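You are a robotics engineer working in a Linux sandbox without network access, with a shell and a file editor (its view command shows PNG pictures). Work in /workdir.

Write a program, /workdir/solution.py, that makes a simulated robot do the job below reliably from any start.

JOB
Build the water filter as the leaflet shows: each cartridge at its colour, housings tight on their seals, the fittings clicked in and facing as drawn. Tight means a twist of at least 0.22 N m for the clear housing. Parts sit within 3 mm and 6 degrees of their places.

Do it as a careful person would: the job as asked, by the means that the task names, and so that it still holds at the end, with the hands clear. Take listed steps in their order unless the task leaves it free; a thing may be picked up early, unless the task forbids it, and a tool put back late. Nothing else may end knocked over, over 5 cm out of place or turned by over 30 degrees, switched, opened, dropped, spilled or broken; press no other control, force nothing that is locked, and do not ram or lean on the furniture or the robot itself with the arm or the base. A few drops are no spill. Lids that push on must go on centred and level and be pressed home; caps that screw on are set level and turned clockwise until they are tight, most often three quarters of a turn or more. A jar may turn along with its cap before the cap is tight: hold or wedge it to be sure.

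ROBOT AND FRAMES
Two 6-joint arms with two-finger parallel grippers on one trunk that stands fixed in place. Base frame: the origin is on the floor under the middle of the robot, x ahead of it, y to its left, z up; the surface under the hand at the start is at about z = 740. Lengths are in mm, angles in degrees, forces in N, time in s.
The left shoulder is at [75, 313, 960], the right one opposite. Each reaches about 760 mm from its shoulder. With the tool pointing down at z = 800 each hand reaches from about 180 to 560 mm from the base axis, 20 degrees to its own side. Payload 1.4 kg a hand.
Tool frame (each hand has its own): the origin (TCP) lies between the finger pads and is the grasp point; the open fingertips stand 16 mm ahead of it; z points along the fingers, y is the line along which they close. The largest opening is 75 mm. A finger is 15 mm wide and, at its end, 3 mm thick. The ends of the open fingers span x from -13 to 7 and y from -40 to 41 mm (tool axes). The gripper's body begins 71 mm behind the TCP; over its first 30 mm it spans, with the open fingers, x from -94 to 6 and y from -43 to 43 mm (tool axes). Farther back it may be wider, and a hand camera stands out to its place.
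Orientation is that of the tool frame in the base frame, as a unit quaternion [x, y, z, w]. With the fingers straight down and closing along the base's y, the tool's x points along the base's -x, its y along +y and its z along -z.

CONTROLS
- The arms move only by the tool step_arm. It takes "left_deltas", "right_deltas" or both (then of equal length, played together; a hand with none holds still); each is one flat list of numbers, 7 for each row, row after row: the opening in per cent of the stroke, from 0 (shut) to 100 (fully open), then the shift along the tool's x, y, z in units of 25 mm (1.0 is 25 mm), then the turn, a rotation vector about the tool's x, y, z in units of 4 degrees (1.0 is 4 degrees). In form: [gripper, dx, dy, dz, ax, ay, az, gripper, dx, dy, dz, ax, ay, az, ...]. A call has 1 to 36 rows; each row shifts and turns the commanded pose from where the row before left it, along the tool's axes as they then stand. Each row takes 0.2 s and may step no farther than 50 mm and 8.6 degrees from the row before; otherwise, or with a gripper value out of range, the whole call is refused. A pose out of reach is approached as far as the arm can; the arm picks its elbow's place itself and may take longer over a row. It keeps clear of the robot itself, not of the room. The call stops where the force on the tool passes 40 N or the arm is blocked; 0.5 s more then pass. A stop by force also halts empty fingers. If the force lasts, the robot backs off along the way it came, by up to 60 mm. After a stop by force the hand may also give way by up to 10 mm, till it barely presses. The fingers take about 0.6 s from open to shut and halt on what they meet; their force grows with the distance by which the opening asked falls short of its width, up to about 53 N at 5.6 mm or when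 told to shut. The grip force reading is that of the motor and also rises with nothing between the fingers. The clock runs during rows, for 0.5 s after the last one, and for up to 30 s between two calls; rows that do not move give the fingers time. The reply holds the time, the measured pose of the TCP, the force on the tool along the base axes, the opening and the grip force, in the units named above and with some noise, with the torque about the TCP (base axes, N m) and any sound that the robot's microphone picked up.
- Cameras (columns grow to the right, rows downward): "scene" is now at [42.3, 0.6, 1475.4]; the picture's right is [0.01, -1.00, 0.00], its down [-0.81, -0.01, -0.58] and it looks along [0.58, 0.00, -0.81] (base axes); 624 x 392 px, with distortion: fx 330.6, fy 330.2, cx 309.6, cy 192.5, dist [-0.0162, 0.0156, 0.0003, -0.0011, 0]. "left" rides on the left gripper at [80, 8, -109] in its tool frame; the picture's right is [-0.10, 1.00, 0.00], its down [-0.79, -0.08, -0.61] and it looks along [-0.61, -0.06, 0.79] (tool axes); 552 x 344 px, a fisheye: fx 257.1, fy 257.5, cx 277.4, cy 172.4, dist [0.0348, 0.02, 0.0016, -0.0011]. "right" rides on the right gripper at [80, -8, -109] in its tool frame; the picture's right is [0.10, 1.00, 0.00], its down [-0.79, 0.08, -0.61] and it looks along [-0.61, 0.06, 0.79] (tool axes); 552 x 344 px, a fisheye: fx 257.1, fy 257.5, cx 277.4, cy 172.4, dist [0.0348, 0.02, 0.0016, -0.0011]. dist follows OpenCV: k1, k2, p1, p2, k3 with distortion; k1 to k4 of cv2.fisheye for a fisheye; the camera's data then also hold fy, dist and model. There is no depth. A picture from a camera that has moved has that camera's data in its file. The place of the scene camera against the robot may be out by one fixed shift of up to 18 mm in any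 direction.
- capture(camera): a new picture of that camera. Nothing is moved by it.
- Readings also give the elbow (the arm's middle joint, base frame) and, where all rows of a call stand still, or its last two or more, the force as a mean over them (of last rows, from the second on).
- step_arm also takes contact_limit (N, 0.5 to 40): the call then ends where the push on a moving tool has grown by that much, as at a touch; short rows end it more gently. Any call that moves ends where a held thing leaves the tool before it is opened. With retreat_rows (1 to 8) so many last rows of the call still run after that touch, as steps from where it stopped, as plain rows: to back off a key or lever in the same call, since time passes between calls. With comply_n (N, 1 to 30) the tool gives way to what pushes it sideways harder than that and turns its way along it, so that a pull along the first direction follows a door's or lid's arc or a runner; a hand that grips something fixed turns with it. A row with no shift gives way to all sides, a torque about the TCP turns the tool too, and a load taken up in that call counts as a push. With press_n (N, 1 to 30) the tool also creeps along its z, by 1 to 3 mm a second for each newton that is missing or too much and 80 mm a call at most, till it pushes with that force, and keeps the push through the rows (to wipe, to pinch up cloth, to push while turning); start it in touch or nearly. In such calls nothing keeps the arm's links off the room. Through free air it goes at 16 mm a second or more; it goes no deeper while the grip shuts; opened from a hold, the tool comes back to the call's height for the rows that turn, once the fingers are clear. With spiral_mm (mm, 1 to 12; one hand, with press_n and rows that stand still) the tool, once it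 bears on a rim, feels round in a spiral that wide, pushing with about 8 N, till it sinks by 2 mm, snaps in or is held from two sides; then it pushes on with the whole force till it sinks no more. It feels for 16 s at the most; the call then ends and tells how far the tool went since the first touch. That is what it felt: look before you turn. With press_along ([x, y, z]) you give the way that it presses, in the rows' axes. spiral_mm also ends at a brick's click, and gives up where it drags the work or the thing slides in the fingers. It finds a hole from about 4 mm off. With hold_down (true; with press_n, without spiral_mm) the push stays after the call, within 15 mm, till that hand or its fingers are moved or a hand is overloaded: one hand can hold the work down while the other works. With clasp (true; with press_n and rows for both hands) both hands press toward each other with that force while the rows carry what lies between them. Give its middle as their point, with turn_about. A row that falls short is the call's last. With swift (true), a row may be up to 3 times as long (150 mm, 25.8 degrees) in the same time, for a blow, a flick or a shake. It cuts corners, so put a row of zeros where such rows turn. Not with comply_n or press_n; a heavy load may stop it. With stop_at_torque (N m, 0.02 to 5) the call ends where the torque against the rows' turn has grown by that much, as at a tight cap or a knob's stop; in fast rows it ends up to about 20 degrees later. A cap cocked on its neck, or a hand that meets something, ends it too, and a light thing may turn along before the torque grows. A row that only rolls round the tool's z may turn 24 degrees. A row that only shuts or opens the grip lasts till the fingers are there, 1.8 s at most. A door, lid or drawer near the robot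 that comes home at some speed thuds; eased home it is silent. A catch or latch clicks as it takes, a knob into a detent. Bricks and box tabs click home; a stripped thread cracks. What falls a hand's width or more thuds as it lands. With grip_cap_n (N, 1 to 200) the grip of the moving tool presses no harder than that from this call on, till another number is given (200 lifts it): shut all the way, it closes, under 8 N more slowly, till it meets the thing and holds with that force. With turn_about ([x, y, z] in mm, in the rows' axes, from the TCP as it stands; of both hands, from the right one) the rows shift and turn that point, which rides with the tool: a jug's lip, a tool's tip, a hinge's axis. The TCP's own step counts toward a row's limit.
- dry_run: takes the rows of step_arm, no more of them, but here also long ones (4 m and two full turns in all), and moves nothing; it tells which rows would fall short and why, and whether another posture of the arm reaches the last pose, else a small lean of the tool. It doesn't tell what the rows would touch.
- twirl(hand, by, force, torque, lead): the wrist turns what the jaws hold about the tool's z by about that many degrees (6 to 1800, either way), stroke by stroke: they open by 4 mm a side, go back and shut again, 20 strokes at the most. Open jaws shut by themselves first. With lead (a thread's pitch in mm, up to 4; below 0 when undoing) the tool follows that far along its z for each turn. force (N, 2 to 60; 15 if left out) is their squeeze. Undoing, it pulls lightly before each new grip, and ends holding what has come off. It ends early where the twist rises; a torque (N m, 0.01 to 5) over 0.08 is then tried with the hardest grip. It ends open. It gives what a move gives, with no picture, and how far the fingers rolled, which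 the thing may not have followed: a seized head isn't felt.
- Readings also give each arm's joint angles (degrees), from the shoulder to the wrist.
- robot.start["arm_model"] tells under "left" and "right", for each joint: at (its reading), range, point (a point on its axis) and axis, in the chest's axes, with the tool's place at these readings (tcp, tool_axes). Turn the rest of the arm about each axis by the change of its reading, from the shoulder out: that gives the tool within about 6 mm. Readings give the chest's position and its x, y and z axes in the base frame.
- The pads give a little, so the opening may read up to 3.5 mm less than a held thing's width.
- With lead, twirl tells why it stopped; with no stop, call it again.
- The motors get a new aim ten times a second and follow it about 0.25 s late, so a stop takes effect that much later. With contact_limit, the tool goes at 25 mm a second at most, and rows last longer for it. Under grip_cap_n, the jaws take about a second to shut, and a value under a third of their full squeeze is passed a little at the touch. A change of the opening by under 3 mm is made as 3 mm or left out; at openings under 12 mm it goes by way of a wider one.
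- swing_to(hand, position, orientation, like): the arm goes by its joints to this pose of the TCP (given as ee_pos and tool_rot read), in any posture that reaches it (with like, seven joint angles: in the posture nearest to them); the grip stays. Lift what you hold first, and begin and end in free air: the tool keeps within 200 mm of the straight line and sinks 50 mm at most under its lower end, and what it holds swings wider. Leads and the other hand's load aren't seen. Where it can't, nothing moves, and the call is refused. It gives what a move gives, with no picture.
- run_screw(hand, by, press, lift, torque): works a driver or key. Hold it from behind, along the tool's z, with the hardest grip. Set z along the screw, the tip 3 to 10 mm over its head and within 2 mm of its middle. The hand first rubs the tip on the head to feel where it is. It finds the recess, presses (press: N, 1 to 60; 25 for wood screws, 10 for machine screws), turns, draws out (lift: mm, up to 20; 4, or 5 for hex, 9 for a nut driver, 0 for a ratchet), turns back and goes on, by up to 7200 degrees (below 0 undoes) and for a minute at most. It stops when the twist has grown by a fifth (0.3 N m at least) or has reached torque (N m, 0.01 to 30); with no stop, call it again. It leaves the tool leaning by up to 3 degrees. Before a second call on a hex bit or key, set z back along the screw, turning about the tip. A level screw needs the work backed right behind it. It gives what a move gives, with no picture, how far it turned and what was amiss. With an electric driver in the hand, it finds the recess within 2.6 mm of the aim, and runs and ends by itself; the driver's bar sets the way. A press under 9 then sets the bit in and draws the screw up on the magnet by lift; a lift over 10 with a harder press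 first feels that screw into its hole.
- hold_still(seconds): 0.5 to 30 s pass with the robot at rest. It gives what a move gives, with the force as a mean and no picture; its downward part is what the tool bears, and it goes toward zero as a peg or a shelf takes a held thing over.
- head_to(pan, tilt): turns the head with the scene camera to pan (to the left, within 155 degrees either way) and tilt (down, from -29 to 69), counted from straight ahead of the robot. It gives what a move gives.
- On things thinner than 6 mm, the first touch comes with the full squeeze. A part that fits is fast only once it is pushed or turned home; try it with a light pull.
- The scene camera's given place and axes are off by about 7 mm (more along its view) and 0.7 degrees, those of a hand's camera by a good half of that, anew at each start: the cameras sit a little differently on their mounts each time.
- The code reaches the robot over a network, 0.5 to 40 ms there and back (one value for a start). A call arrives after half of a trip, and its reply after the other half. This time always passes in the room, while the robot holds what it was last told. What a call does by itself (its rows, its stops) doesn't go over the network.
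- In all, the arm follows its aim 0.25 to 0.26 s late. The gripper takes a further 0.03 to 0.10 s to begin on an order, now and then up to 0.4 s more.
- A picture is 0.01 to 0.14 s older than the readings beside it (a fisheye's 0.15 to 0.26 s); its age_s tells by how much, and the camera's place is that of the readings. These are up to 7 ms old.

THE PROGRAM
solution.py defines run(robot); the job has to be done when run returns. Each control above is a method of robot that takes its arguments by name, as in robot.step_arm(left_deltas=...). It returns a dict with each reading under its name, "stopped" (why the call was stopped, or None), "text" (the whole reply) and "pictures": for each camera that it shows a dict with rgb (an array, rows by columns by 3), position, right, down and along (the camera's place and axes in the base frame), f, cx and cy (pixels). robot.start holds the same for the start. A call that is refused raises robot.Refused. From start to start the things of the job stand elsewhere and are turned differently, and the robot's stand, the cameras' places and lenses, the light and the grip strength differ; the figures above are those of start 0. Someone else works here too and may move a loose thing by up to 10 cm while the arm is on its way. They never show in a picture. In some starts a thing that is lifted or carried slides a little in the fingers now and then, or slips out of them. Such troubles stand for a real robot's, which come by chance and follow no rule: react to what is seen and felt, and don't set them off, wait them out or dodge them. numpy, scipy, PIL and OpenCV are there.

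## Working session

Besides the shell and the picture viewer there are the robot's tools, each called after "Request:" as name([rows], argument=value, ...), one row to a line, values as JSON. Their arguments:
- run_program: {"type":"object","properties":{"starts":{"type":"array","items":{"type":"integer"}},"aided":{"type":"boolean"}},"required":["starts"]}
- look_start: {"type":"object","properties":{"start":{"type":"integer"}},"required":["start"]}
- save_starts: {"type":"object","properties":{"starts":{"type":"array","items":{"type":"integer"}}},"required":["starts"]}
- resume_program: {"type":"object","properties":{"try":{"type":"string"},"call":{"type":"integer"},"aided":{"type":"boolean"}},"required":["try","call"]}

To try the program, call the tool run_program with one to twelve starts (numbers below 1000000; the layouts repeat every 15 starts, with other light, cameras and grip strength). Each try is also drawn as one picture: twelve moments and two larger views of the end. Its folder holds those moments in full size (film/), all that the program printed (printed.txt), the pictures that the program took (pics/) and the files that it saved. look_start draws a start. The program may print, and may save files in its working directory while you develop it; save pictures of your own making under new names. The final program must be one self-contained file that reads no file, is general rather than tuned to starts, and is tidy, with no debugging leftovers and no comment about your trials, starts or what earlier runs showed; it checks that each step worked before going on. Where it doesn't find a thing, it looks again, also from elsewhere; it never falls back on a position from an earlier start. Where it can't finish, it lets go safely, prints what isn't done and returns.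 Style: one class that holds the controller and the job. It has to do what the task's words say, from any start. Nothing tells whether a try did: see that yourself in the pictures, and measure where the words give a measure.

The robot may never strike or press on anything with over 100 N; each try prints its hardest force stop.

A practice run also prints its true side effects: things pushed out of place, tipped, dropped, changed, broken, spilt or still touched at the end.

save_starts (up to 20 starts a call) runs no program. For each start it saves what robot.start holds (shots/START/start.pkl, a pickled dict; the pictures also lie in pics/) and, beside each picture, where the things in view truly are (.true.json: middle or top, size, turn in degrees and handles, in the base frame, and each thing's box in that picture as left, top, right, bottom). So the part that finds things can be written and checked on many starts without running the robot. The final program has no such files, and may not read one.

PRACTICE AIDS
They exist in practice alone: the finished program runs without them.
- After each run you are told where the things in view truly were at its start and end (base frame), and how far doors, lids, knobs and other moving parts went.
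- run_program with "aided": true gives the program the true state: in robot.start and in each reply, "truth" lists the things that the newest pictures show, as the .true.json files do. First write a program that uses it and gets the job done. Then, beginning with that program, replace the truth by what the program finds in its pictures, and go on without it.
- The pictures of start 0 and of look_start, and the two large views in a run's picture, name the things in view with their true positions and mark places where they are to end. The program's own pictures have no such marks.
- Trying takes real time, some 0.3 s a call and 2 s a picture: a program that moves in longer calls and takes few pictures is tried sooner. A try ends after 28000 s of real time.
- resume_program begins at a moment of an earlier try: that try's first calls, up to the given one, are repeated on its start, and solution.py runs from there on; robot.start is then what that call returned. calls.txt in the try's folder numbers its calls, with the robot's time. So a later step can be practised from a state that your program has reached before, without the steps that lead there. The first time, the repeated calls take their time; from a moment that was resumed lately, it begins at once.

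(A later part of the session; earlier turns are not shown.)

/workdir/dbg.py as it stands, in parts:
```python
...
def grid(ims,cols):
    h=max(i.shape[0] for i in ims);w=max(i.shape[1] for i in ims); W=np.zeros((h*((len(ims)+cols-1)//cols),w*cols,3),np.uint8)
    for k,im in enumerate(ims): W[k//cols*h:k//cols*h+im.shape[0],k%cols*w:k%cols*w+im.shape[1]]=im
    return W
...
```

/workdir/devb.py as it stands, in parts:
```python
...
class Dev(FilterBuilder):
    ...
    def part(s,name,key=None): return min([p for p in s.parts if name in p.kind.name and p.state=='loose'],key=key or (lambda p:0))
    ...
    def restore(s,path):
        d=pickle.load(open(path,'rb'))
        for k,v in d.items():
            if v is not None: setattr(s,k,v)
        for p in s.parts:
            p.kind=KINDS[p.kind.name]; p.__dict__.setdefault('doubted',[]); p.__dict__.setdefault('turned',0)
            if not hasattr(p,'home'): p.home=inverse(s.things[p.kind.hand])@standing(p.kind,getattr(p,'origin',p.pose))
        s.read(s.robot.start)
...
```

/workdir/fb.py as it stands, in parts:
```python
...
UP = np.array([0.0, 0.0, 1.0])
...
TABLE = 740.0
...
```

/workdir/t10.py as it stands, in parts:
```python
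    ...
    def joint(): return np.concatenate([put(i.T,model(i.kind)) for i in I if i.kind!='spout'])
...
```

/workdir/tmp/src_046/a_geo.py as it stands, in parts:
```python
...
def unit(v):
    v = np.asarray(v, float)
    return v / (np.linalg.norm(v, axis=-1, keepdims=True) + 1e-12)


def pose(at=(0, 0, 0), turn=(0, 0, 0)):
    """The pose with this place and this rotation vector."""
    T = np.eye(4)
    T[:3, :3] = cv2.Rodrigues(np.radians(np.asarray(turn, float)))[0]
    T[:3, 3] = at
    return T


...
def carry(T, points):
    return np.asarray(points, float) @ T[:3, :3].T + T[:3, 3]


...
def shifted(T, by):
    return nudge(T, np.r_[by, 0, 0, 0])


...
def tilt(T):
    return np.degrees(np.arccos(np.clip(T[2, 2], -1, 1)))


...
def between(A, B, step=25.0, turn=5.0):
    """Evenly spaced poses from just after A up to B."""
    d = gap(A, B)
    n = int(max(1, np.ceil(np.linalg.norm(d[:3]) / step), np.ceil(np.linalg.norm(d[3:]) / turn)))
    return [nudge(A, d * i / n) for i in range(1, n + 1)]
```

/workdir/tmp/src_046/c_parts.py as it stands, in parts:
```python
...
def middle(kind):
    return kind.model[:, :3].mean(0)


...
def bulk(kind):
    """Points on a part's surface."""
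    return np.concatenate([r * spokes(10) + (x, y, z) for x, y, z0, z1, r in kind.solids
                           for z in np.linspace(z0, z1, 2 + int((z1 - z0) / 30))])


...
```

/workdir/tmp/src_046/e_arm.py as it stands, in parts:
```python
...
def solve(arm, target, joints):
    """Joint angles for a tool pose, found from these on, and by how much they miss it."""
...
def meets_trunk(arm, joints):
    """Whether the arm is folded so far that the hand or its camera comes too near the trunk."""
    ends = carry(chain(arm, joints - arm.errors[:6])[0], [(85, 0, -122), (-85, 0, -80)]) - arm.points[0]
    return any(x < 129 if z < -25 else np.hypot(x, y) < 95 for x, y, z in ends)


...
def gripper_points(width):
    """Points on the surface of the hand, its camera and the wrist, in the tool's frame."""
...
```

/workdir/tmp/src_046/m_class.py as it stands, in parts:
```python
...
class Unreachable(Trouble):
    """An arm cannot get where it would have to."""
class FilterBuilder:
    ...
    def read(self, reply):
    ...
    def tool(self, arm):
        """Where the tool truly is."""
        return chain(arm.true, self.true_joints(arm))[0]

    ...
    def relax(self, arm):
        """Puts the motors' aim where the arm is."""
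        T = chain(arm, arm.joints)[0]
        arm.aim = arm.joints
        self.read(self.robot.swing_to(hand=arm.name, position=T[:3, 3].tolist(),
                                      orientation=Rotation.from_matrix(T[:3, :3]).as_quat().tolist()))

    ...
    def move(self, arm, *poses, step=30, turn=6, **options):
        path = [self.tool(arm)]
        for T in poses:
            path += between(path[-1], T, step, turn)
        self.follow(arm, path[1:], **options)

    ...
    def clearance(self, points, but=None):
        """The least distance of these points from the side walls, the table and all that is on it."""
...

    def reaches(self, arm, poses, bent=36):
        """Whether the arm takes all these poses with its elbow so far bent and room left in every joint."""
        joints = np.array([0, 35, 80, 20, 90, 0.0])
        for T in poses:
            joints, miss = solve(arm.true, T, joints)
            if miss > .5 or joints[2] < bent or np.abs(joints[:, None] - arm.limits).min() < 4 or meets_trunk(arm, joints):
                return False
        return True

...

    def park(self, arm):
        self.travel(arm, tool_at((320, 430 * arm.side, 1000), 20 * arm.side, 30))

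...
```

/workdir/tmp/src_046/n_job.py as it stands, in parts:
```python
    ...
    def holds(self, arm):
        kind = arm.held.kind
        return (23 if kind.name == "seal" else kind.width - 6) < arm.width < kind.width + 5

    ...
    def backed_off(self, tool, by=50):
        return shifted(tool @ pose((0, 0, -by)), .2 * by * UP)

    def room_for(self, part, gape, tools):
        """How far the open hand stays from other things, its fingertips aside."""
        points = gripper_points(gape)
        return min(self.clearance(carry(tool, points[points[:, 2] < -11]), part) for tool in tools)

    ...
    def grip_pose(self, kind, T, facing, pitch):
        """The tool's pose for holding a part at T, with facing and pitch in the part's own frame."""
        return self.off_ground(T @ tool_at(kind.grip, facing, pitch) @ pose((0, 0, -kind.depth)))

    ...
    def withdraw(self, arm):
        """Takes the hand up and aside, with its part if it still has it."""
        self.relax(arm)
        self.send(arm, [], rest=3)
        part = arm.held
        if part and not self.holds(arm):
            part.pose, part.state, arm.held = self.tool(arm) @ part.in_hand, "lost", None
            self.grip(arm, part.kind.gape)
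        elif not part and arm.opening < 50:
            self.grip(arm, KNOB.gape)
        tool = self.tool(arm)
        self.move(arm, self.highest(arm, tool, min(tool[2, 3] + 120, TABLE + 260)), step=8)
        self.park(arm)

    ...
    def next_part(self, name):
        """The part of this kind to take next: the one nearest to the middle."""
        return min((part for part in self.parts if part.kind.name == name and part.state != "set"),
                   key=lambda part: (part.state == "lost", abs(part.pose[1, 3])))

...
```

Request:
run_program(starts=[38,39,40,41], aided=true)

```text
start 38: the program ran to its end; ended at 873 s after 692 calls; force stops 0; side effects: none; picture: runs/046_start38/film.png
truly, at the start (base frame, mm): filter base middle [477.0, 24.0, 770.0], turned -94.0 degrees; red seal middle [373.0, 439.0, 762.0], turned -90.0 degrees; sediment cartridge middle [557.0, 355.0, 802.0], turned -90.0 degrees; red seal middle [373.0, 355.0, 762.0], turned -90.0 degrees; carbon cartridge middle [557.0, 271.0, 802.0], turned -90.0 degrees; red seal middle [373.0, 271.0, 762.0], turned -90.0 degrees; mineral cartridge middle [557.0, 439.0, 802.0], turned -90.0 degrees; clear housing middle [507.0, -241.0, 819.0], turned -94.0 degrees; clear housing middle [502.0, -325.0, 819.0], turned -94.0 degrees; clear housing middle [496.0, -409.0, 819.0], turned -94.0 degrees; inlet elbow middle [465.0, 413.0, 776.0], turned -90.0 degrees; pressure gauge middle [465.0, 305.0, 787.0], turned -90.0 degrees; swan-neck spout middle [384.0, -286.0, 827.0], turned -94.0 degrees; tap wheel middle [377.0, -387.0, 764.0], turned -94.0 degrees; housing board middle [442.0, -321.0, 754.0], turned -94.0 degrees; cartridge board middle [465.0, 355.0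, 754.0], turned -90.0 degrees
truly, at the end (base frame, mm): filter base middle [477.0, 24.0, 770.0], turned -94.0 degrees; red seal middle [373.0, 439.0, 762.0], turned -90.0 degrees; sediment cartridge middle [482.0, 108.0, 836.0], turned -126.0 degrees; red seal middle [373.0, 355.0, 762.0], turned -90.0 degrees; carbon cartridge middle [477.0, 24.0, 836.0], turned -119.0 degrees; red seal middle [472.0, -61.0, 774.0], turned -96.0 degrees; mineral cartridge middle [471.0, -61.0, 836.0], turned -129.0 degrees; clear housing middle [482.0, 109.0, 849.0], turned -16.0 degrees; clear housing middle [477.0, 24.0, 849.0], turned 6.0 degrees; clear housing middle [471.0, -61.0, 849.0], turned -49.0 degrees; inlet elbow middle [465.0, 413.0, 776.0], turned -90.0 degrees; pressure gauge middle [465.0, 305.0, 787.0], turned -90.0 degrees; swan-neck spout middle [386.0, -352.0, 760.0], turned -130.0 degrees; tap wheel middle [364.0, -395.0, 764.0], turned -109.0 degrees; housing board middle [444.0, -313.0, 754.0], turned -94.0 degrees; cartridge board middle [465.0, 355.0, 754.0], turned -90.0 degrees

start 39: the program ran to its end; ended at 1968 s after 1487 calls; force stops 1, the hardest at 40 N; side effects: none; picture: runs/046_start39/film.png
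truly, at the start (base frame, mm): filter base middle [491.0, 8.0, 770.0], turned -87.0 degrees; red seal middle [344.0, 433.0, 762.0], turned -90.0 degrees; sediment cartridge middle [527.0, 348.0, 802.0], turned -90.0 degrees; red seal middle [343.0, 349.0, 762.0], turned -90.0 degrees; carbon cartridge middle [527.0, 264.0, 802.0], turned -90.0 degrees; red seal middle [343.0, 265.0, 762.0], turned -90.0 degrees; mineral cartridge middle [528.0, 432.0, 802.0], turned -90.0 degrees; clear housing middle [521.0, -272.0, 819.0], turned -97.0 degrees; clear housing middle [512.0, -356.0, 819.0], turned -97.0 degrees; clear housing middle [502.0, -439.0, 819.0], turned -97.0 degrees; inlet elbow middle [436.0, 407.0, 776.0], turned -90.0 degrees; pressure gauge middle [435.0, 298.0, 787.0], turned -90.0 degrees; swan-neck spout middle [396.0, -311.0, 827.0], turned -97.0 degrees; tap wheel middle [385.0, -411.0, 764.0], turned -97.0 degrees; housing board middle [452.0, -349.0, 754.0], turned -97.0 degrees; cartridge board middle [435.0, 348.0, 754.0], turned -90.0 degrees
truly, at the end (base frame, mm): filter base middle [491.0, 8.0, 770.0], turned -87.0 degrees; red seal middle [344.0, 433.0, 762.0], turned -91.0 degrees; sediment cartridge middle [258.0, 183.0, 758.0], turned 59.0 degrees; red seal middle [343.0, 349.0, 762.0], turned -90.0 degrees; carbon cartridge middle [492.0, 8.0, 836.0], turned -121.0 degrees; red seal middle [274.0, 57.0, 742.0], turned -87.0 degrees; mineral cartridge middle [496.0, -77.0, 836.0], turned -149.0 degrees; clear housing middle [486.0, 93.0, 849.0], turned 136.0 degrees; clear housing middle [491.0, 8.0, 849.0], turned 10.0 degrees; clear housing middle [496.0, -77.0, 849.0], turned -52.0 degrees; inlet elbow middle [463.0,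 415.0, 761.0], turned -47.0 degrees; pressure gauge middle [454.0, 167.0, 807.0], turned -87.0 degrees; swan-neck spout middle [412.0, -361.0, 760.0], turned -150.0 degrees; tap wheel middle [358.0, -426.0, 767.0], turned -64.0 degrees; cartridge board middle [435.0, 348.0, 754.0], turned -90.0 degrees; housing board middle [462.0, -343.0, 754.0], turned -99.0 degrees

start 40: the program ran to its end; ended at 944 s after 734 calls; force stops 0; side effects: none; picture: runs/046_start40/film.png
truly, at the start (base frame, mm): filter base middle [486.0, 23.0, 770.0], turned -96.0 degrees; red seal middle [373.0, 439.0, 762.0], turned -90.0 degrees; sediment cartridge middle [557.0, 355.0, 802.0], turned -90.0 degrees; red seal middle [373.0, 355.0, 762.0], turned -90.0 degrees; carbon cartridge middle [557.0, 271.0, 802.0], turned -90.0 degrees; red seal middle [373.0, 271.0, 762.0], turned -90.0 degrees; mineral cartridge middle [557.0, 439.0, 802.0], turned -90.0 degrees; clear housing middle [517.0, -248.0, 819.0], turned -96.0 degrees; clear housing middle [509.0, -331.0, 819.0], turned -96.0 degrees; clear housing middle [500.0, -415.0, 819.0], turned -96.0 degrees; inlet elbow middle [465.0, 413.0, 776.0], turned -90.0 degrees; pressure gauge middle [465.0, 305.0, 787.0], turned -90.0 degrees; swan-neck spout middle [392.0, -289.0, 827.0], turned -96.0 degrees; tap wheel middle [382.0, -389.0, 764.0], turned -96.0 degrees; housing board middle [449.0, -325.0, 754.0], turned -96.0 degrees; cartridge board middle [465.0, 355.0, 754.0], turned -90.0 degrees
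truly, at the end (base frame, mm): filter base middle [486.0, 23.0, 770.0], turned -96.0 degrees; red seal middle [373.0, 439.0, 762.0], turned -90.0 degrees; sediment cartridge middle [495.0, 108.0, 836.0], turned -120.0 degrees; red seal middle [373.0, 355.0, 762.0], turned -90.0 degrees; carbon cartridge middle [486.0, 23.0, 836.0], turned -120.0 degrees; red seal middle [476.0, -61.0, 774.0], turned -95.0 degrees; mineral cartridge middle [477.0, -61.0, 836.0], turned -147.0 degrees; clear housing middle [495.0, 108.0, 849.0], turned -26.0 degrees; clear housing middle [486.0, 23.0, 849.0], turned 2.0 degrees; clear housing middle [477.0, -61.0, 849.0], turned -51.0 degrees; inlet elbow middle [465.0, 413.0, 776.0], turned -90.0 degrees; pressure gauge middle [465.0, 305.0, 787.0], turned -90.0 degrees; swan-neck spout middle [396.0, -358.0, 775.0], turned 178.0 degrees; tap wheel middle [367.0, -401.0, 767.0], turned -89.0 degrees; housing board middle [450.0, -326.0, 754.0], turned -96.0 degrees; cartridge board middle [465.0, 355.0, 754.0], turned -90.0 degrees

start 41: the program ran to its end; ended at 2450 s after 1975 calls; force stops 1, the hardest at 40 N; side effects: none; picture: runs/046_start41/film.png
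truly, at the start (base frame, mm): filter base middle [506.0, -2.0, 770.0], turned -85.0 degrees; red seal middle [347.0, 444.0, 762.0], turned -95.0 degrees; sediment cartridge middle [523.0, 345.0, 802.0], turned -95.0 degrees; red seal middle [340.0, 360.0, 762.0], turned -95.0 degrees; carbon cartridge middle [516.0, 261.0, 802.0], turned -95.0 degrees; red seal middle [333.0, 277.0, 762.0], turned -95.0 degrees; mineral cartridge middle [530.0, 429.0, 802.0], turned -95.0 degrees; clear housing middle [506.0, -259.0, 819.0], turned -85.0 degrees; clear housing middle [513.0, -342.0, 819.0], turned -85.0 degrees; clear housing middle [520.0, -426.0, 819.0], turned -85.0 degrees; inlet elbow middle [436.0, 411.0, 776.0], turned -95.0 degrees; pressure gauge middle [427.0, 303.0, 787.0], turned -95.0 degrees; swan-neck spout middle [391.0, -321.0, 827.0], turned -85.0 degrees; tap wheel middle [399.0, -422.0, 764.0], turned -85.0 degrees; cartridge board middle [431.0, 353.0, 754.0], turned -95.0 degrees; housing board middle [453.0, -347.0, 754.0], turned -85.0 degrees
truly, at the end (base frame, mm): filter base middle [506.0, -2.0, 770.0], turned -85.0 degrees; red seal middle [347.0, 444.0, 762.0], turned -95.0 degrees; sediment cartridge middle [269.0, 186.0, 758.0], turned 60.0 degrees; red seal middle [340.0, 361.0, 762.0], turned -95.0 degrees; carbon cartridge middle [506.0, -2.0, 836.0], turned -125.0 degrees; red seal middle [513.0, -87.0, 774.0], turned -71.0 degrees; mineral cartridge middle [513.0, -87.0, 836.0], turned -136.0 degrees; clear housing middle [499.0, 82.0, 849.0], turned -17.0 degrees; clear housing middle [506.0, -2.0, 849.0], turned -13.0 degrees; clear housing middle [513.0, -87.0, 849.0], turned -52.0 degrees; inlet elbow middle [437.0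, 411.0, 776.0], turned -95.0 degrees; pressure gauge middle [427.0, 303.0, 787.0], turned -95.0 degrees; swan-neck spout middle [446.0, -358.0, 760.0], turned -144.0 degrees; tap wheel middle [387.0, -422.0, 766.0], turned -94.0 degrees; housing board middle [449.0, -350.0, 754.0], turned -86.0 degrees; cartridge board middle [432.0, 353.0, 754.0], turned -95.0 degrees
```

```bash
cd /workdir; cat > lg.sh <<'EOF'
#!/bin/bash
# condensed log of a try
sed -e 's/np\.float64//g; s/np\.int64//g; s/array//g; s/  */ /g' runs/$1/out.txt | grep -E "${2:-FELL|TROUBLE|found|plan|PUT DOWN|GAVE UP|CRASHED|DONE|Error}" | cut -c1-${3:-150}
EOF
chmod +x lg.sh; for n in 38 40; do echo == $n; ./lg.sh 046_start$n | awk 'NR>13' | grep -v "plan.*False" | cut -c1-130; done;  tail -22 runs/046_start38/out.txt | cut -c1-200
```

```text
== 38
[152] FELL seal [([373, 439, 762], 0, -90.0), ([373, 355, 762], 0, -90.0), ([319, 69, 742], 0, -89.0)]
[166] found seal 0.89 240 [318.78 62.49 741.91] 1.28
[233] DONE seal [([85.1, 0.9, 34.0], 0, -2)] thud
[277] FELL orange cartridge [([548, 411, 802], 0, -93.0)]
[292] found orange cartridge 0.94 196 [557.36 401.36 802.25] 0.15
[370] DONE orange cartridge [([85.2, -0.1, 96.0], 0, -36)] 
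[412] DONE black cartridge [([-0.1, 1.0, 96.0], 0, -25)] 
[457] DONE white cartridge [([-84.2, 0.1, 96.0], 0, -32)] 
[519] DONE housing [([-85.2, 0.1, 109.0], 0, 78)] 
[582] DONE housing [([-85.1, -0.9, 109.0], 0, 78), ([0.0, 0.0, 109.0], 0, 100)] 
[643] DONE housing [([-85.1, -0.9, 109.0], 0, 78), ([0.0, 0.0, 109.0], 0, 100), ([85.2, -0.1, 109.0], 0, 45)] 
[674] FELL spout [([400, -338, 765], 97, -148.0)]
[689] found spout 0.49 244 [ 406.04 -323.22 752.95] 94.08
[722] plan spout lean 13.21 None (([ 164., -197., 750.]), 90, (-49.0))
[744] TROUBLE the hand has missed the spout
[756] TROUBLE the right arm has no clear way to [ 320. -430. 1000.]
[764] TROUBLE the right arm has no clear way to [ 320. -430. 1000.]
[773] TROUBLE the right arm has no clear way to [ 320. -430. 1000.]
[781] TROUBLE the right arm has no clear way to [ 320. -430. 1000.]
[790] TROUBLE the right arm has no clear way to [ 320. -430. 1000.]
[798] TROUBLE the right arm has no clear way to [ 320. -430. 1000.]
[806] TROUBLE the right arm has no clear way to [ 320. -430. 1000.]
[806] GAVE UP 9 the right arm has no clear way to [ 320. -430. 1000.]
[815] TROUBLE the right arm has no clear way to [ 320. -430. 1000.]
[823] TROUBLE the right arm has no clear way to [ 320. -430. 1000.]
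[831] TROUBLE the right arm has no clear way to [ 320. -430. 1000.]
[840] TROUBLE the right arm has no clear way to [ 320. -430. 1000.]
[848] TROUBLE the right arm has no clear way to [ 320. -430. 1000.]
[856] TROUBLE the right arm has no clear way to [ 320. -430. 1000.]
[864] TROUBLE the right arm has no clear way to [ 320. -430. 1000.]
[873] TROUBLE the right arm has no clear way to [ 320. -430. 1000.]
[873] CRASHED ^^^^^^^^^^
 s.say('GAVE UP',k,why); s.persist(s.finish)
== 40
[151] FELL seal [([373, 439, 762], 0, -90.0), ([373, 355, 762], 0, -90.0), ([327, 140, 742], 0, -89.0)]
[165] found seal 0.66 224 [326.03 139.06 743.38] 1.27
[204] TROUBLE the hand does not get to the seal
[271] DONE seal [([84.5, -0.2, 34.0], 0, 0)] thud
[317] DONE orange cartridge [([84.5, -0.2, 96.0], 0, -51)] 
[359] DONE black cartridge [([-0.1, 1.0, 96.0], 0, -24)] 
[398] FELL white cartridge [([550, 334, 802], 0, -92.0)]
[413] found white cartridge 0.81 166 [549.05 335.62 801.91] 0.27
[484] DONE white cartridge [([-85.5, 0.1, 96.0], 0, -24)] 
[544] DONE housing [([-85.5, 0.1, 109.0], 0, 70)] 
[601] DONE housing [([-85.5, 0.1, 109.0], 0, 70), ([0.0, 0.0, 109.0], 0, 98)] 
[661] DONE housing [([-85.5, 0.1, 109.0], 0, 70), ([0.0, 0.0, 109.0], 0, 98), ([84.5, -0.2, 109.0], 0, 45)] 
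[696] FELL spout [([401, -357, 772], 94, -172.0)]
[710] found spout 0.43 228 [ 414.5 -347.61 758.47] 93.85
[744] TROUBLE the spout is not where it was
[771] found spout 0.42 230 [ 426.19 -344.32 762.15] 88.85
[804] plan spout lean 5.04 None (([ 164., -197., 750.]), 90, (-49.0))
[825] TROUBLE the hand does not get to the spout
[836] TROUBLE the right arm has no clear way to [ 320. -430. 1000.]
[845] TROUBLE the right arm has no clear way to [ 320. -430. 1000.]
[853] TROUBLE the right arm has no clear way to [ 320. -430. 1000.]
[861] TROUBLE the right arm has no clear way to [ 320. -430. 1000.]
[870] TROUBLE the right arm has no clear way to [ 320. -430. 1000.]
[878] TROUBLE the right arm has no clear way to [ 320. -430. 1000.]
[878] GAVE UP 9 the right arm has no clear way to [ 320. -430. 1000.]
[886] TROUBLE the right arm has no clear way to [ 320. -430. 1000.]
[894] TROUBLE the right arm has no clear way to [ 320. -430. 1000.]
[903] TROUBLE the right arm has no clear way to [ 320. -430. 1000.]
[911] TROUBLE the right arm has no clear way to [ 320. -430. 1000.]
[919] TROUBLE the right arm has no clear way to [ 320. -430. 1000.]
[928] TROUBLE the right arm has no clear way to [ 320. -430. 1000.]
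[936] TROUBLE the right arm has no clear way to [ 320. -430. 1000.]
[944] TROUBLE the right arm has no clear way to [ 320. -430. 1000.]
[944] CRASHED ^^^^^^^^^^
 s.say('GAVE UP',k,why); s.persist(s.finish)
fb.Trouble: the right arm has no clear way to [ 320. -430. 1000.]

During handling of the above exception, another exception occurred:

Traceback (most recent call last):
  File "/workdir/devb.py", line 125, in guard
    f(); d.tag='end'; d.overview()
    ~^^
  File "solution.py", line 14, in <lambda>
    d=Dev(robot); guard(d,lambda:job(d))
                                 ~~~^^^
  File "solution.py", line 11, in job
    for k in (9,10,12): d.trial(k,(u(5,60),rnd.choice((0,25))))
                        ~~~~~~~^^^^^^^^^^^^^^^^^^^^^^^^^^^^^^^^
  File "/workdir/devb.py", line 157, in _trial
    s.say('GAVE UP',k,why); s.persist(s.finish)
                            ~~~~~~~~~^^^^^^^^^^
  File "/workdir/fb.py", line 1576, in persist
    raise trouble
fb.Trouble: the right arm has no clear way to [ 320. -430. 1000.]

[873] TIMES {'step_arm': [489.0, 1080.0, 673.0], 'capture': [91.0, 135.0, 0.0], 'swing_to': [112.0, 237.0, 200.0]} wall 1704.15 cpu 222.0
```

```bash
cd /workdir; for n in 39 41; do echo == $n; ./lg.sh 046_start$n | awk 'NR>13' | grep -v "plan.*False\|DONE housing" | cut -c1-125 | uniq -f1 -c | cut -c6-; done
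```

```text
== 39
 1 [150] FELL seal [([344, 433, 762], 0, -90.0), ([343, 349, 762], 0, -90.0), ([276, 56, 742], 0, -88.0)]
 1 [165] found seal 0.89 240 [271.65 58.13 741.08] 1.29
 6 [204] TROUBLE the hand does not get to the seal
 1 [468] TROUBLE the seal is not in the hand
 1 [501] found seal 0.91 240 [271.27 58.28 741.64] 1.92
 1 [542] TROUBLE the hand does not get to the seal
 1 [542] GAVE UP 0 the hand does not get to the seal
 1 [605] DONE orange cartridge [([85.1, 0.5, 96.0], 0, -62)] 
 1 [651] DONE black cartridge [([0.0, 0.0, 96.0], 0, -34)] 
 1 [691] FELL white cartridge [([505, 439, 770], 90, -173.0)]
 1 [705] found white cartridge 0.85 171 [499.65 446.15 770.69] 90.4
 1 [738] plan white cartridge lean 2.79 None (([212., 210., 759.]), 90, (-121.0))
 1 [780] PUT DOWN white cartridge [255. 185. 759.] 90 [([258, 183, 758], 90, 59.0)]
 1 [784] plan white cartridge lean 34.59 None (([255., 185., 740.]), 0, (-166.0))
 1 [786] TROUBLE the left arm has no clear way to [305. 157. 808.]
 1 [805] plan white cartridge lean 0.25 None (([212., 210., 759.]), 90, (-121.0))
 1 [834] PUT DOWN white cartridge [255. 185. 759.] 90 [([258, 183, 758], 90, 59.0)]
 1 [838] plan white cartridge lean 34.72 None (([255., 185., 740.]), 0, (-166.0))
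 1 [840] TROUBLE the left arm has no clear way to [304. 156. 808.]
 1 [859] plan white cartridge lean 33.35 None (([255., 185., 740.]), 0, (-166.0))
 1 [861] TROUBLE the left arm has no clear way to [304. 156. 808.]
 1 [881] plan white cartridge lean 32.03 None (([255., 185., 740.]), 0, (-166.0))
 1 [882] TROUBLE the left arm has no clear way to [303. 156. 808.]
 1 [902] plan white cartridge lean 32.62 None (([255., 185., 740.]), 0, (-166.0))
 1 [904] TROUBLE the left arm has no clear way to [304. 155. 807.]
 1 [923] plan white cartridge lean 32.82 None (([255., 185., 740.]), 0, (-166.0))
 1 [925] TROUBLE the left arm has no clear way to [305. 155. 807.]
 1 [945] plan white cartridge lean 32.32 None (([255., 185., 740.]), 0, (-166.0))
 1 [946] TROUBLE the left arm has no clear way to [305. 154. 807.]
 1 [966] plan white cartridge lean 31.53 None (([255., 185., 740.]), 0, (-166.0))
 1 [968] TROUBLE the left arm has no clear way to [304. 156. 808.]
 1 [968] GAVE UP 5 the left arm has no clear way to [304. 156. 808.]
 1 [1031] TROUBLE the housing is not on its place
 1 [1062] found housing 0.43 67 [336.11 -14.44 799.28] 85.05
 1 [1096] TROUBLE the housing is not where it was
 1 [1125] found housing 0.65 297 [339.39 12.33 769.58] 97.55
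 1 [1158] plan housing lean 44.52 None (([ 280., -150., 740.]), 0, (-146.0))
 1 [1192] PUT DOWN housing [ 280. -150. 823.] 0 [([282, -152, 807], 0, 135.0), ([512, -356, 819], 0, -97.0), ([502, -439, 819], 
 1 [1400] FELL spout [([395, -371, 760], 93, -149.0)]
 1 [1413] found spout 0.46 237 [ 411.1 -352.33 762.14] 96.99
 1 [1447] plan spout lean 3.28 None (([ 167., -237., 750.]), 90, (-63.0))
 1 [1467] TROUBLE stopped in row 1 (right hand): the force on the tool passed its limit at 40 N (the readings are from after the
 7 [1490] TROUBLE the spout cannot be reached
 1 [1603] GAVE UP 9 the spout cannot be reached
 1 [1649] FELL elbow [([463, 416, 761], 90, -47.0)]
 1 [1662] found elbow 0.71 198 [466.31 428.6 759.49] 88.37
 8 [1695] TROUBLE the elbow cannot be reached
 1 [1814] GAVE UP 10 the elbow cannot be reached
 1 [1861] FELL gauge [([426, 298, 801], 0, -90.0)]
 1 [1874] found gauge 0.67 225 [424.23 303.49 803.5 ] 0.43
 1 [1954] DONE gauge [([-160.7, -28.6, 67.0], 0, 0)] snap
== 41
 1 [154] FELL seal [([347, 444, 762], 0, -95.0), ([340, 361, 762], 0, -95.0), ([276, 87, 742], 0, -95.0)]
 1 [168] found seal 0.62 240 [258.08 82.64 740.65] 4.83
 1 [200] TROUBLE stopped in row 3 (left hand): the force on the tool passed its limit at 40 N (the readings are from after the s
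 1 [260] TROUBLE stopped in row 7 (left hand): the held thing left the tool; the commanded pose is now the measured one
 1 [293] found seal 0.9 143 [501.63 -78.71 783.58] 20.18
 6 [315] TROUBLE the seal cannot be reached
 1 [426] GAVE UP 0 the seal cannot be reached
 1 [484] TROUBLE the orange cartridge is not on its place
 1 [605] found orange cartridge 0.4 79 [ 555.21 -157.35 789.07] 93.69
 7 [639] TROUBLE the orange cartridge cannot be reached
 1 [779] GAVE UP 3 the orange cartridge cannot be reached
 1 [841] DONE black cartridge [([0.0, 0.0, 96.0], 0, -40)] 
 1 [886] FELL white cartridge [([512, 438, 770], 90, 174.0)]
 1 [901] found white cartridge 0.83 190 [501.27 437.04 771.05] 88.08
 1 [934] plan white cartridge lean 8.92 None (([212., 210., 759.]), 90, (-120.0))
 1 [973] PUT DOWN white cartridge [255. 185. 759.] 90 [([269, 186, 758], 90, 60.0)]
 1 [977] plan white cartridge lean 33.44 None (([280., 150., 740.]), 0, (-154.0))
 1 [979] TROUBLE the left arm has no clear way to [302. 157. 809.]
 1 [998] plan white cartridge lean 32.74 None (([280., 150., 740.]), 0, (-154.0))
 1 [1000] TROUBLE the left arm has no clear way to [302. 156. 809.]
 1 [1020] plan white cartridge lean 33.06 None (([280., 150., 740.]), 0, (-154.0))
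 1 [1021] TROUBLE the left arm has no clear way to [303. 155. 808.]
 1 [1041] plan white cartridge lean 32.01 None (([280., 150., 740.]), 0, (-154.0))
 1 [1042] TROUBLE the left arm has no clear way to [303. 156. 808.]
 1 [1062] plan white cartridge lean 32.45 None (([280., 150., 740.]), 0, (-154.0))
 1 [1064] TROUBLE the left arm has no clear way to [303. 155. 807.]
 1 [1083] plan white cartridge lean 32.96 None (([280., 150., 740.]), 0, (-154.0))
 1 [1084] TROUBLE the left arm has no clear way to [303. 155. 807.]
 1 [1105] plan white cartridge lean 32.13 None (([280., 150., 740.]), 0, (-154.0))
 1 [1106] TROUBLE the left arm has no clear way to [303. 156. 807.]
 1 [1126] plan white cartridge lean 31.99 None (([280., 150., 740.]), 0, (-154.0))
 1 [1128] TROUBLE the left arm has no clear way to [303. 156. 807.]
 1 [1128] GAVE UP 5 the left arm has no clear way to [303. 156. 807.]
 3 [1402] TROUBLE the housing does not go on
 4 [1806] TROUBLE the housing does not go all the way down
 1 [2226] FELL spout [([424, -371, 765], 97, -137.0)]
 1 [2238] found spout 0.48 222 [ 414.72 -355.87 756.1 ] 88.19
 3 [2272] TROUBLE the spout cannot be reached
 1 [2328] plan spout lean 18.0 None (([ 167., -237., 750.]), 90, (-63.0))
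 1 [2349] TROUBLE the hand has missed the spout
 4 [2361] TROUBLE the right arm has no clear way to [ 320. -430. 1000.]
 1 [2385] GAVE UP 9 the right arm has no clear way to [ 320. -430. 1000.]
 8 [2394] TROUBLE the right arm has no clear way to [ 320. -430. 1000.]
 1 [2450] CRASHED ^^^^^^^^^^
 1  s.say('GAVE UP',k,why); s.persist(s.finish)
```

```bash
cd /workdir; ./lg.sh 046_start38 "." 200 | awk '/FELL spout/{f=1} f' | grep -v "^\[[0-9]*\] \(survey\|TRUTH\|CHECK\)" | head -16; ./lg.sh 046_start40 "." 200 | awk '/FELL spout/{f=1} f' | grep "locate\|grip\|TROUBLE\|MOVED" | head -8;  ./lg.sh 046_start39 "." 200 | awk '/FELL spout/{f=1} f' | grep "locate\|grip\|TROUBLE\|MOVED" | head -5; python - <<'EOF'
import glob,cv2,numpy as np
from dbg import grid
ims=[]
for n in (38,40):
    fs=sorted(glob.glob(f'runs/046_start{n}/v*_locate.png'))[-2:]; print(fs)
    ims+=[cv2.resize(cv2.imread(f),None,fx=.7,fy=.7,interpolation=cv2.INTER_AREA) for f in fs]
cv2.imwrite('tmp/w.png',grid(ims,2))
EOF
```

```text
[674] FELL spout [([400, -338, 765], 97, -148.0)]
[680] landmark right 0.98 72 [-3.33 -0.78 0.02 -0.19 0.23 -0.16]
[684] landmark right 0.92 95 [-3.52 -2.06 -0.78 -0.18 0.17 -0.28]
[689] landmark right 0.95 96 [-2.36 -1.35 -0.72 -0.29 0.57 -0.09]
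[689] found spout 0.49 244 [ 406.04 -323.22 752.95] 94.08
[722] landmark right 0.95 92 [-2.94 -1.1 -0.06 -0.15 0.37 -0.28]
[722] locate spout 0.55 [ -2.44 -10.38 4.08 2.76 5.25 0.94] 99.26
[722] plan spout lean 13.21 None (([ 164., -197., 750.]), 90, (-49.0))
[729] landmark right 0.97 66 [-5.09 -0.01 1.8 -0.01 0.19 -0.06]
[729] locate spout 0.45 [13. -4.25 2.9 0.74 2.7 -1.83] 101.35
[743] MOVED? swan-neck spout [ 400. -338. 765.] [ 378. -362. 766.] 97 -130.0
[743] MOVED? tap wheel [ 369. -397. 764.] [ 360. -402. 764.] 0 -103.0
[743] MOVED? housing board [ 442. -321. 754.] [ 434. -325. 754.] 0 -95.0
[743] gripped 3.43 [ 1.96 2.47 3.19 0.2 -0.74 0.26] 8.1 58.1
[744] SLID spout [ 25.5 -33.6 -20.9] 97 tool [ 423. -381. 772.] 8.1
[744] TROUBLE the hand has missed the spout
[744] locate spout 0.32 [13.68 1.11 2.06 1.2 1.93 -5.54] 95.19
[744] TROUBLE the spout is not where it was
[804] locate spout 0.42 [-13.93 -1.97 -2.93 -1.51 4.45 3.93] 87.76
[812] locate spout 0.51 [ 8.15 -6.55 2.77 2.02 3.72 -4.74] 89.87
[815] MOVED? swan-neck spout [ 401. -357. 772.] [ 394. -357. 775.] 94 176.0
[815] MOVED? tap wheel [ 372. -403. 764.] [ 362. -401. 766.] 66 -98.0
[825] TROUBLE the hand does not get to the spout
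[836] TROUBLE the right arm has no clear way to [ 320. -430. 1000.]
[1447] locate spout 0.49 [-15.7 -7.68 -1.81 -0.09 -1.65 8.06] 95.99
[1454] locate spout 0.47 [ 7.24 5. 0.4 2.35 -3.36 -7.6 ] 95.68
[1455] MOVED? tap wheel [ 362. -422. 764.] [ 354. -428. 767.] 68 -64.0
[1466] MOVED? swan-neck spout [ 395. -371. 760.] [ 412. -361. 761.] 94 -150.0
[1466] MOVED? housing board [ 452. -349. 754.] [ 462. -343. 754.] 0 -99.0
['runs/046_start38/v089_locate.png', 'runs/046_start38/v090_locate.png']
['runs/046_start40/v097_locate.png', 'runs/046_start40/v098_locate.png']
```

View /workdir/tmp/w.png

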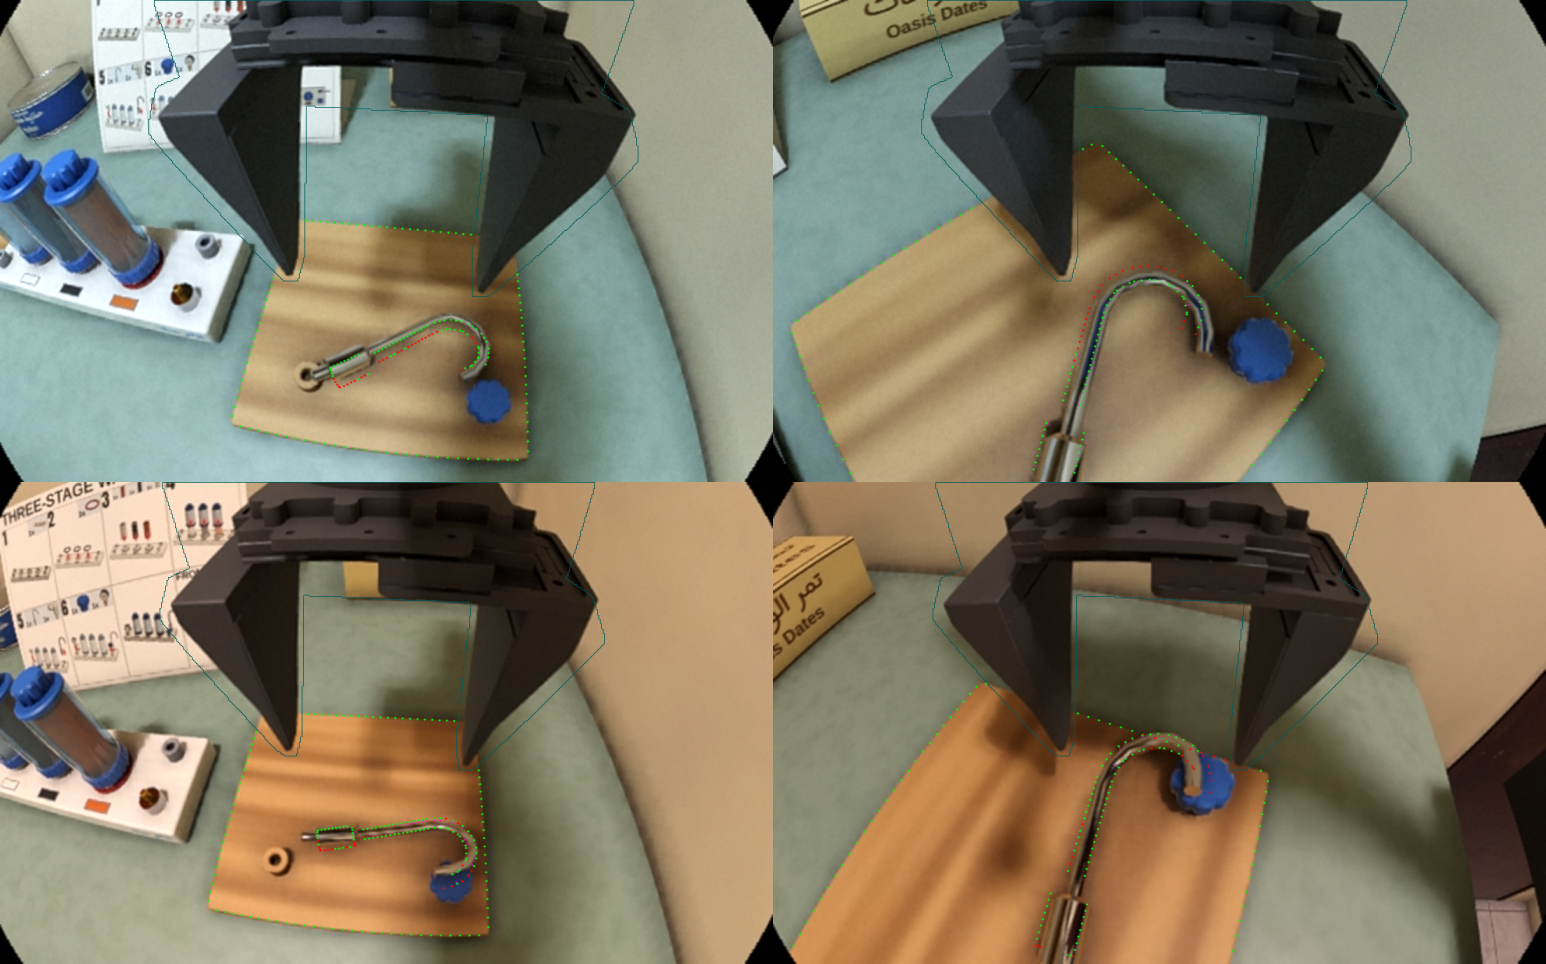

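```bash
cd /workdir; ls runs | cut -d_ -f1 | uniq -c | tail -12 | tr '\n' ' '; echo; for f in runs/04[0-46]*/out.txt; do grep -H -E "TROUBLE.*(is not in the hand|held thing left|not on its place)" $f | grep -v knob | head -2 | cut -c6-110; done; for r in 042 043 044; do for f in runs/${r}_*/out.txt; do grep -H "SLID" $f | grep -v "spout\|elbow" | head -2 | sed 's/  */ /g' | cut -c6-120; done; done
```

```text
      1 034       1 035       1 036       1 037       4 038       1 039       1 041      12 042       1 043      12 044       8 045       4 046 
044_start13/out.txt:[272] TROUBLE stopped in row 4 (left hand): the held thing left the tool; the command
044_start20/out.txt:[209] TROUBLE stopped in row 8 (left hand): the held thing left the tool; the command
046_start39/out.txt:[468] TROUBLE the seal is not in the hand
046_start39/out.txt:[1031] TROUBLE the housing is not on its place
046_start41/out.txt:[260] TROUBLE stopped in row 7 (left hand): the held thing left the tool; the command
046_start41/out.txt:[484] TROUBLE the orange cartridge is not on its place
042_start0/out.txt:[121] SLID seal [-0.5 3.2 -1.7] 0 tool [527. -30. 802.] 54.1
042_start0/out.txt:[167] SLID seal [-0.3 3.3 -2.1] 0 tool [509. 52. 800.] 55.2
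042_start1/out.txt:[122] SLID seal [-0.3 1.9 3.8] 0 tool [499. -61. 844.] 28.5
042_start1/out.txt:[168] SLID seal [-2.7 2.9 -0.3] 0 tool [496. 21. 843.] 27.6
042_start10/out.txt:[177] SLID seal [-2.1 2.7 -1. ] 0 tool [483. 26. 842.] 27.3
042_start10/out.txt:[271] SLID orange cartridge [-1.1 3.4 -1.2] 1 tool [473. -54. 947.] 36.1
042_start11/out.txt:[128] SLID seal [ 35.2 110.2 8.4] 0 tool [ 91. 350. 1295.] 0.0
042_start12/out.txt:[121] SLID seal [-2.7 2.3 -0.9] 0 tool [503. -64. 819.] 28.9
042_start12/out.txt:[168] SLID seal [-1.9 3.3 -1.9] 0 tool [500. 14. 822.] 26.8
042_start2/out.txt:[128] SLID seal [-3.1 1.1 -1.3] 2 tool [482. -48. 789.] 55.3
042_start2/out.txt:[168] SLID seal [1.2 1.6 3.8] 1 tool [505. 33. 843.] 26.7
042_start3/out.txt:[269] SLID seal [16. -0.1 27.5] 0 tool [347. 439. 804.] 21.8
042_start4/out.txt:[121] SLID seal [-1.8 2.9 -0.9] 1 tool [517. -64. 841.] 27.7
042_start4/out.txt:[194] SLID seal [-2.4 2.2 -1.3] 4 tool [522. 21. 802.] 54.7
042_start5/out.txt:[125] SLID seal [-1.3 3.1 -1.3] 1 tool [517. -77. 853.] 27.5
042_start5/out.txt:[217] SLID seal [-2.1 3.3 -1. ] 1 tool [510. 91. 860.] 28.2
042_start6/out.txt:[124] SLID seal [158.2 0.5 0.3] 0 tool [524. 215. 991.] 0.0
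042_start6/out.txt:[160] SLID seal [-1.5 3.6 -0.7] 0 tool [513. 5. 822.] 26.9
042_start8/out.txt:[120] SLID seal [-1.2 4.1 -0.4] 0 tool [473. -67. 843.] 27.1
042_start8/out.txt:[171] SLID seal [-2.3 2.5 -1. ] 1 tool [471. 19. 795.] 54.6
042_start9/out.txt:[113] SLID seal [35.4 2. 60.2] 0 tool [336. 270. 843.] 20.7
042_start9/out.txt:[161] SLID seal [1. 1.7 3.3] 2 tool [483. 18. 798.] 54.4
044_start13/out.txt:[271] SLID orange cartridge [114.3 71.7 121.6] 98 tool [514. 493. 965.] 6.0
044_start20/out.txt:[208] SLID seal [16.7 -0.4 26. ] 0 tool [352. 427. 802.] 27.5
044_start20/out.txt:[255] SLID seal [-16.6 0.4 -24.5] 0 tool [350. 426. 773.] 27.5
044_start26/out.txt:[1200] SLID wheel [-6.5 -3.8 -3.1] 1 tool [ 467. -167. 810.] 32.3
```

```bash
cd /workdir; python - <<'EOF'
p='src/m_class.py'; s=open(p).read()
old=s[s.index("    def reaches(self, arm, poses, bent=36):"):s.index("    def park(self, arm):")]
new='''    def reaches(self, arm, poses, bent=36, slack=4):
        """Whether the arm takes all these poses with its elbow so far bent and that much slack in every joint."""
        joints = np.array([0, 35, 80, 20, 90, 0.0])
        for T in poses:
            joints, miss = solve(arm.true, T, joints)
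            if miss > .5 or joints[2] < bent or np.abs(joints[:, None] - arm.limits).min() < slack:
                return False
            if meets_trunk(arm, joints):
                return False
        return True

    def highest(self, arm, T, level, **margins):
        """T raised to the level, or as near to it as the arm reaches."""
        for z in np.arange(level, T[2, 3], -15):
            if self.reaches(arm, [shifted(T, (z - T[2, 3]) * UP)], **margins):
                return shifted(T, (z - T[2, 3]) * UP)
        return T

    def travel(self, arm, goal):
        """Goes up, across and down to the goal, as low as is clear with what the hand holds."""
        self.relax(arm)
        here, points = self.tool(arm), gripper_points(max(arm.width, arm.opening))
        if arm.held:
            points = np.r_[points, carry(arm.held.in_hand, bulk(arm.held.kind))]
        best = 4, None
        for rise, detour in sorted(product(range(0, 260, 20), (0, 70, 140)), key=sum):
            level, lane = max(here[2, 3], goal[2, 3]) + rise, []
            for T in (here, goal):
                inward = (arm.points[0] - T[:3, 3]) * (1, 1, 0)
                by = np.clip(np.linalg.norm(inward) - 300, 0, detour)
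                lane.append(self.highest(arm, shifted(T, by * unit(inward)), level))
            if not self.reaches(arm, between(*lane, 150, 30)[:-1] + (lane if detour else [])):
                continue
            route = [self.highest(arm, here, level), *lane, self.highest(arm, goal, level)]
            room = min(self.clearance(carry(T, points)) for a, b in zip(route, route[1:]) for T in between(a, b, 20))
            if room > best[0]:
                best = room, route
            if room > 20:
                break
        route = best[1]
        if route is None:
            raise Unreachable(f"the {arm.name} arm has no clear way to {goal[:3, 3].round()}")
        if route[0][2, 3] - here[2, 3] > 10:
            self.move(arm, route[0])
        self.move(arm, *route[1:])
        if route[-1][2, 3] - goal[2, 3] > 1:
            self.move(arm, goal, step=20)

'''
s=s.replace(old,new); open(p,'w').write(s)
p='src/n_job.py'; s=open(p).read()
s=s.replace("self.highest(arm, tool, min(tool[2, 3] + 120, TABLE + 260)), step=8)","self.highest(arm, tool, min(tool[2, 3] + 120, TABLE + 260), bent=20, slack=0), step=8)")
open(p,'w').write(s)
EOF
./build.sh; cat > t63.py <<'EOF'
from t45 import *
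def load(n,ck,run='046'):
    L=pickle.load(open(f'runs/{run}_start{n}/log.pkl','rb'))
    class R: start=L['start']; Refused=Exception
    d=Dev(R); d.restore(f'runs/{run}_start{n}/ck_{ck}.pkl'); d.show=lambda *a:None; d.say=lambda *a:None
    return d,L
def why(d,arm,part,tool):
    poses=[d.backed_off(tool),tool,shifted(tool,40*UP)]
    r=d.room_for(part,part.kind.gape,poses); s=''
    for T in poses:
        j,m=solve(arm.true,T,np.array([0,35,80,20,90,0.]))
        s+='m' if m>.5 else 'b' if j[2]<45 else 'l%d'%np.argmin(np.abs(j[:,None]-arm.limits).min(1)) if np.abs(j[:,None]-arm.limits).min()<4 else 't' if meets_trunk(arm,j) else '.'
    return f'{r:.0f}{s}'
if __name__=='__main__':
  for n,ck,name in ((39,'s11','elbow'),(39,'s10','spout')):
    d,L=load(n,ck); part=d.next_part(name); arm=d.arms[part.kind.hand]; T=part.pose
    print(arm.limits.T); print(name,carry(T,middle(part.kind)),tilt(T),T[:3,:3].round(2))
    for facing in (90,-90):
        print(facing,[(p,round(tilt(t@pose(turn=(180,0,0)))),why(d,arm,part,t)) for p in range(-175,181,10) for t in [d.grip_pose(part.kind,T,facing,p)] if t[2,2]<-.6])
EOF
python t63.py
```

```text
[[-148.  -88.    2.  -88.    2. -118.]
 [ 173.  118.  175.   88.  178.  118.]]
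elbow [464.14 427.81 755.9 ] 93.53206775140778 [[ 0.69 -0.04  0.72]
 [-0.72 -0.05  0.69]
 [ 0.01 -1.   -0.06]]
90 [(45, 49, '-12mmm'), (55, 39, '2mmm'), (65, 29, '12mmm'), (75, 19, '18mmm'), (85, 9, '23...'), (95, 2, '27...'), (105, 11, '26...'), (115, 21, '25...'), (125, 31, '23...'), (135, 41, '14...'), (145, 51, '1...')]
-90 [(-145, 51, '-17mmm'), (-135, 41, '-11mmm'), (-125, 31, '-1mmm'), (-115, 21, '-2mmm'), (-105, 11, '-1mmm'), (-95, 2, '9mmm'), (-85, 9, '26mmm'), (-75, 19, '25mmm'), (-65, 29, '23mmm'), (-55, 39, '21mmm'), (-45, 49, '18mmm')]
[[-148.  -88.    2.  -88.    2. -118.]
 [ 173.  118.  175.   88.  178.  118.]]
spout [ 423.92 -340.79  765.36] 93.44328350186655 [[-0.86  0.09  0.51]
 [-0.5   0.12 -0.86]
 [-0.14 -0.99 -0.06]]
90 [(45, 49, '-22mmm'), (55, 39, '-15mmm'), (65, 29, '-4l3..'), (75, 20, '-4...'), (85, 12, '-5...'), (95, 8, '-5...'), (105, 14, '-6...'), (115, 23, '-7...'), (125, 32, '-9...'), (135, 42, '-7...'), (145, 52, '-6...')]
-90 [(-145, 52, '-22.mm'), (-135, 42, '-6.mm'), (-125, 32, '-4l5mm'), (-115, 23, '-4mmm'), (-105, 14, '-4mmm'), (-95, 8, '-5mmm'), (-85, 12, '-3mmm'), (-75, 20, '-1mmm'), (-65, 29, '1mmm'), (-55, 39, '3mmm'), (-45, 49, '1mmm')]
```

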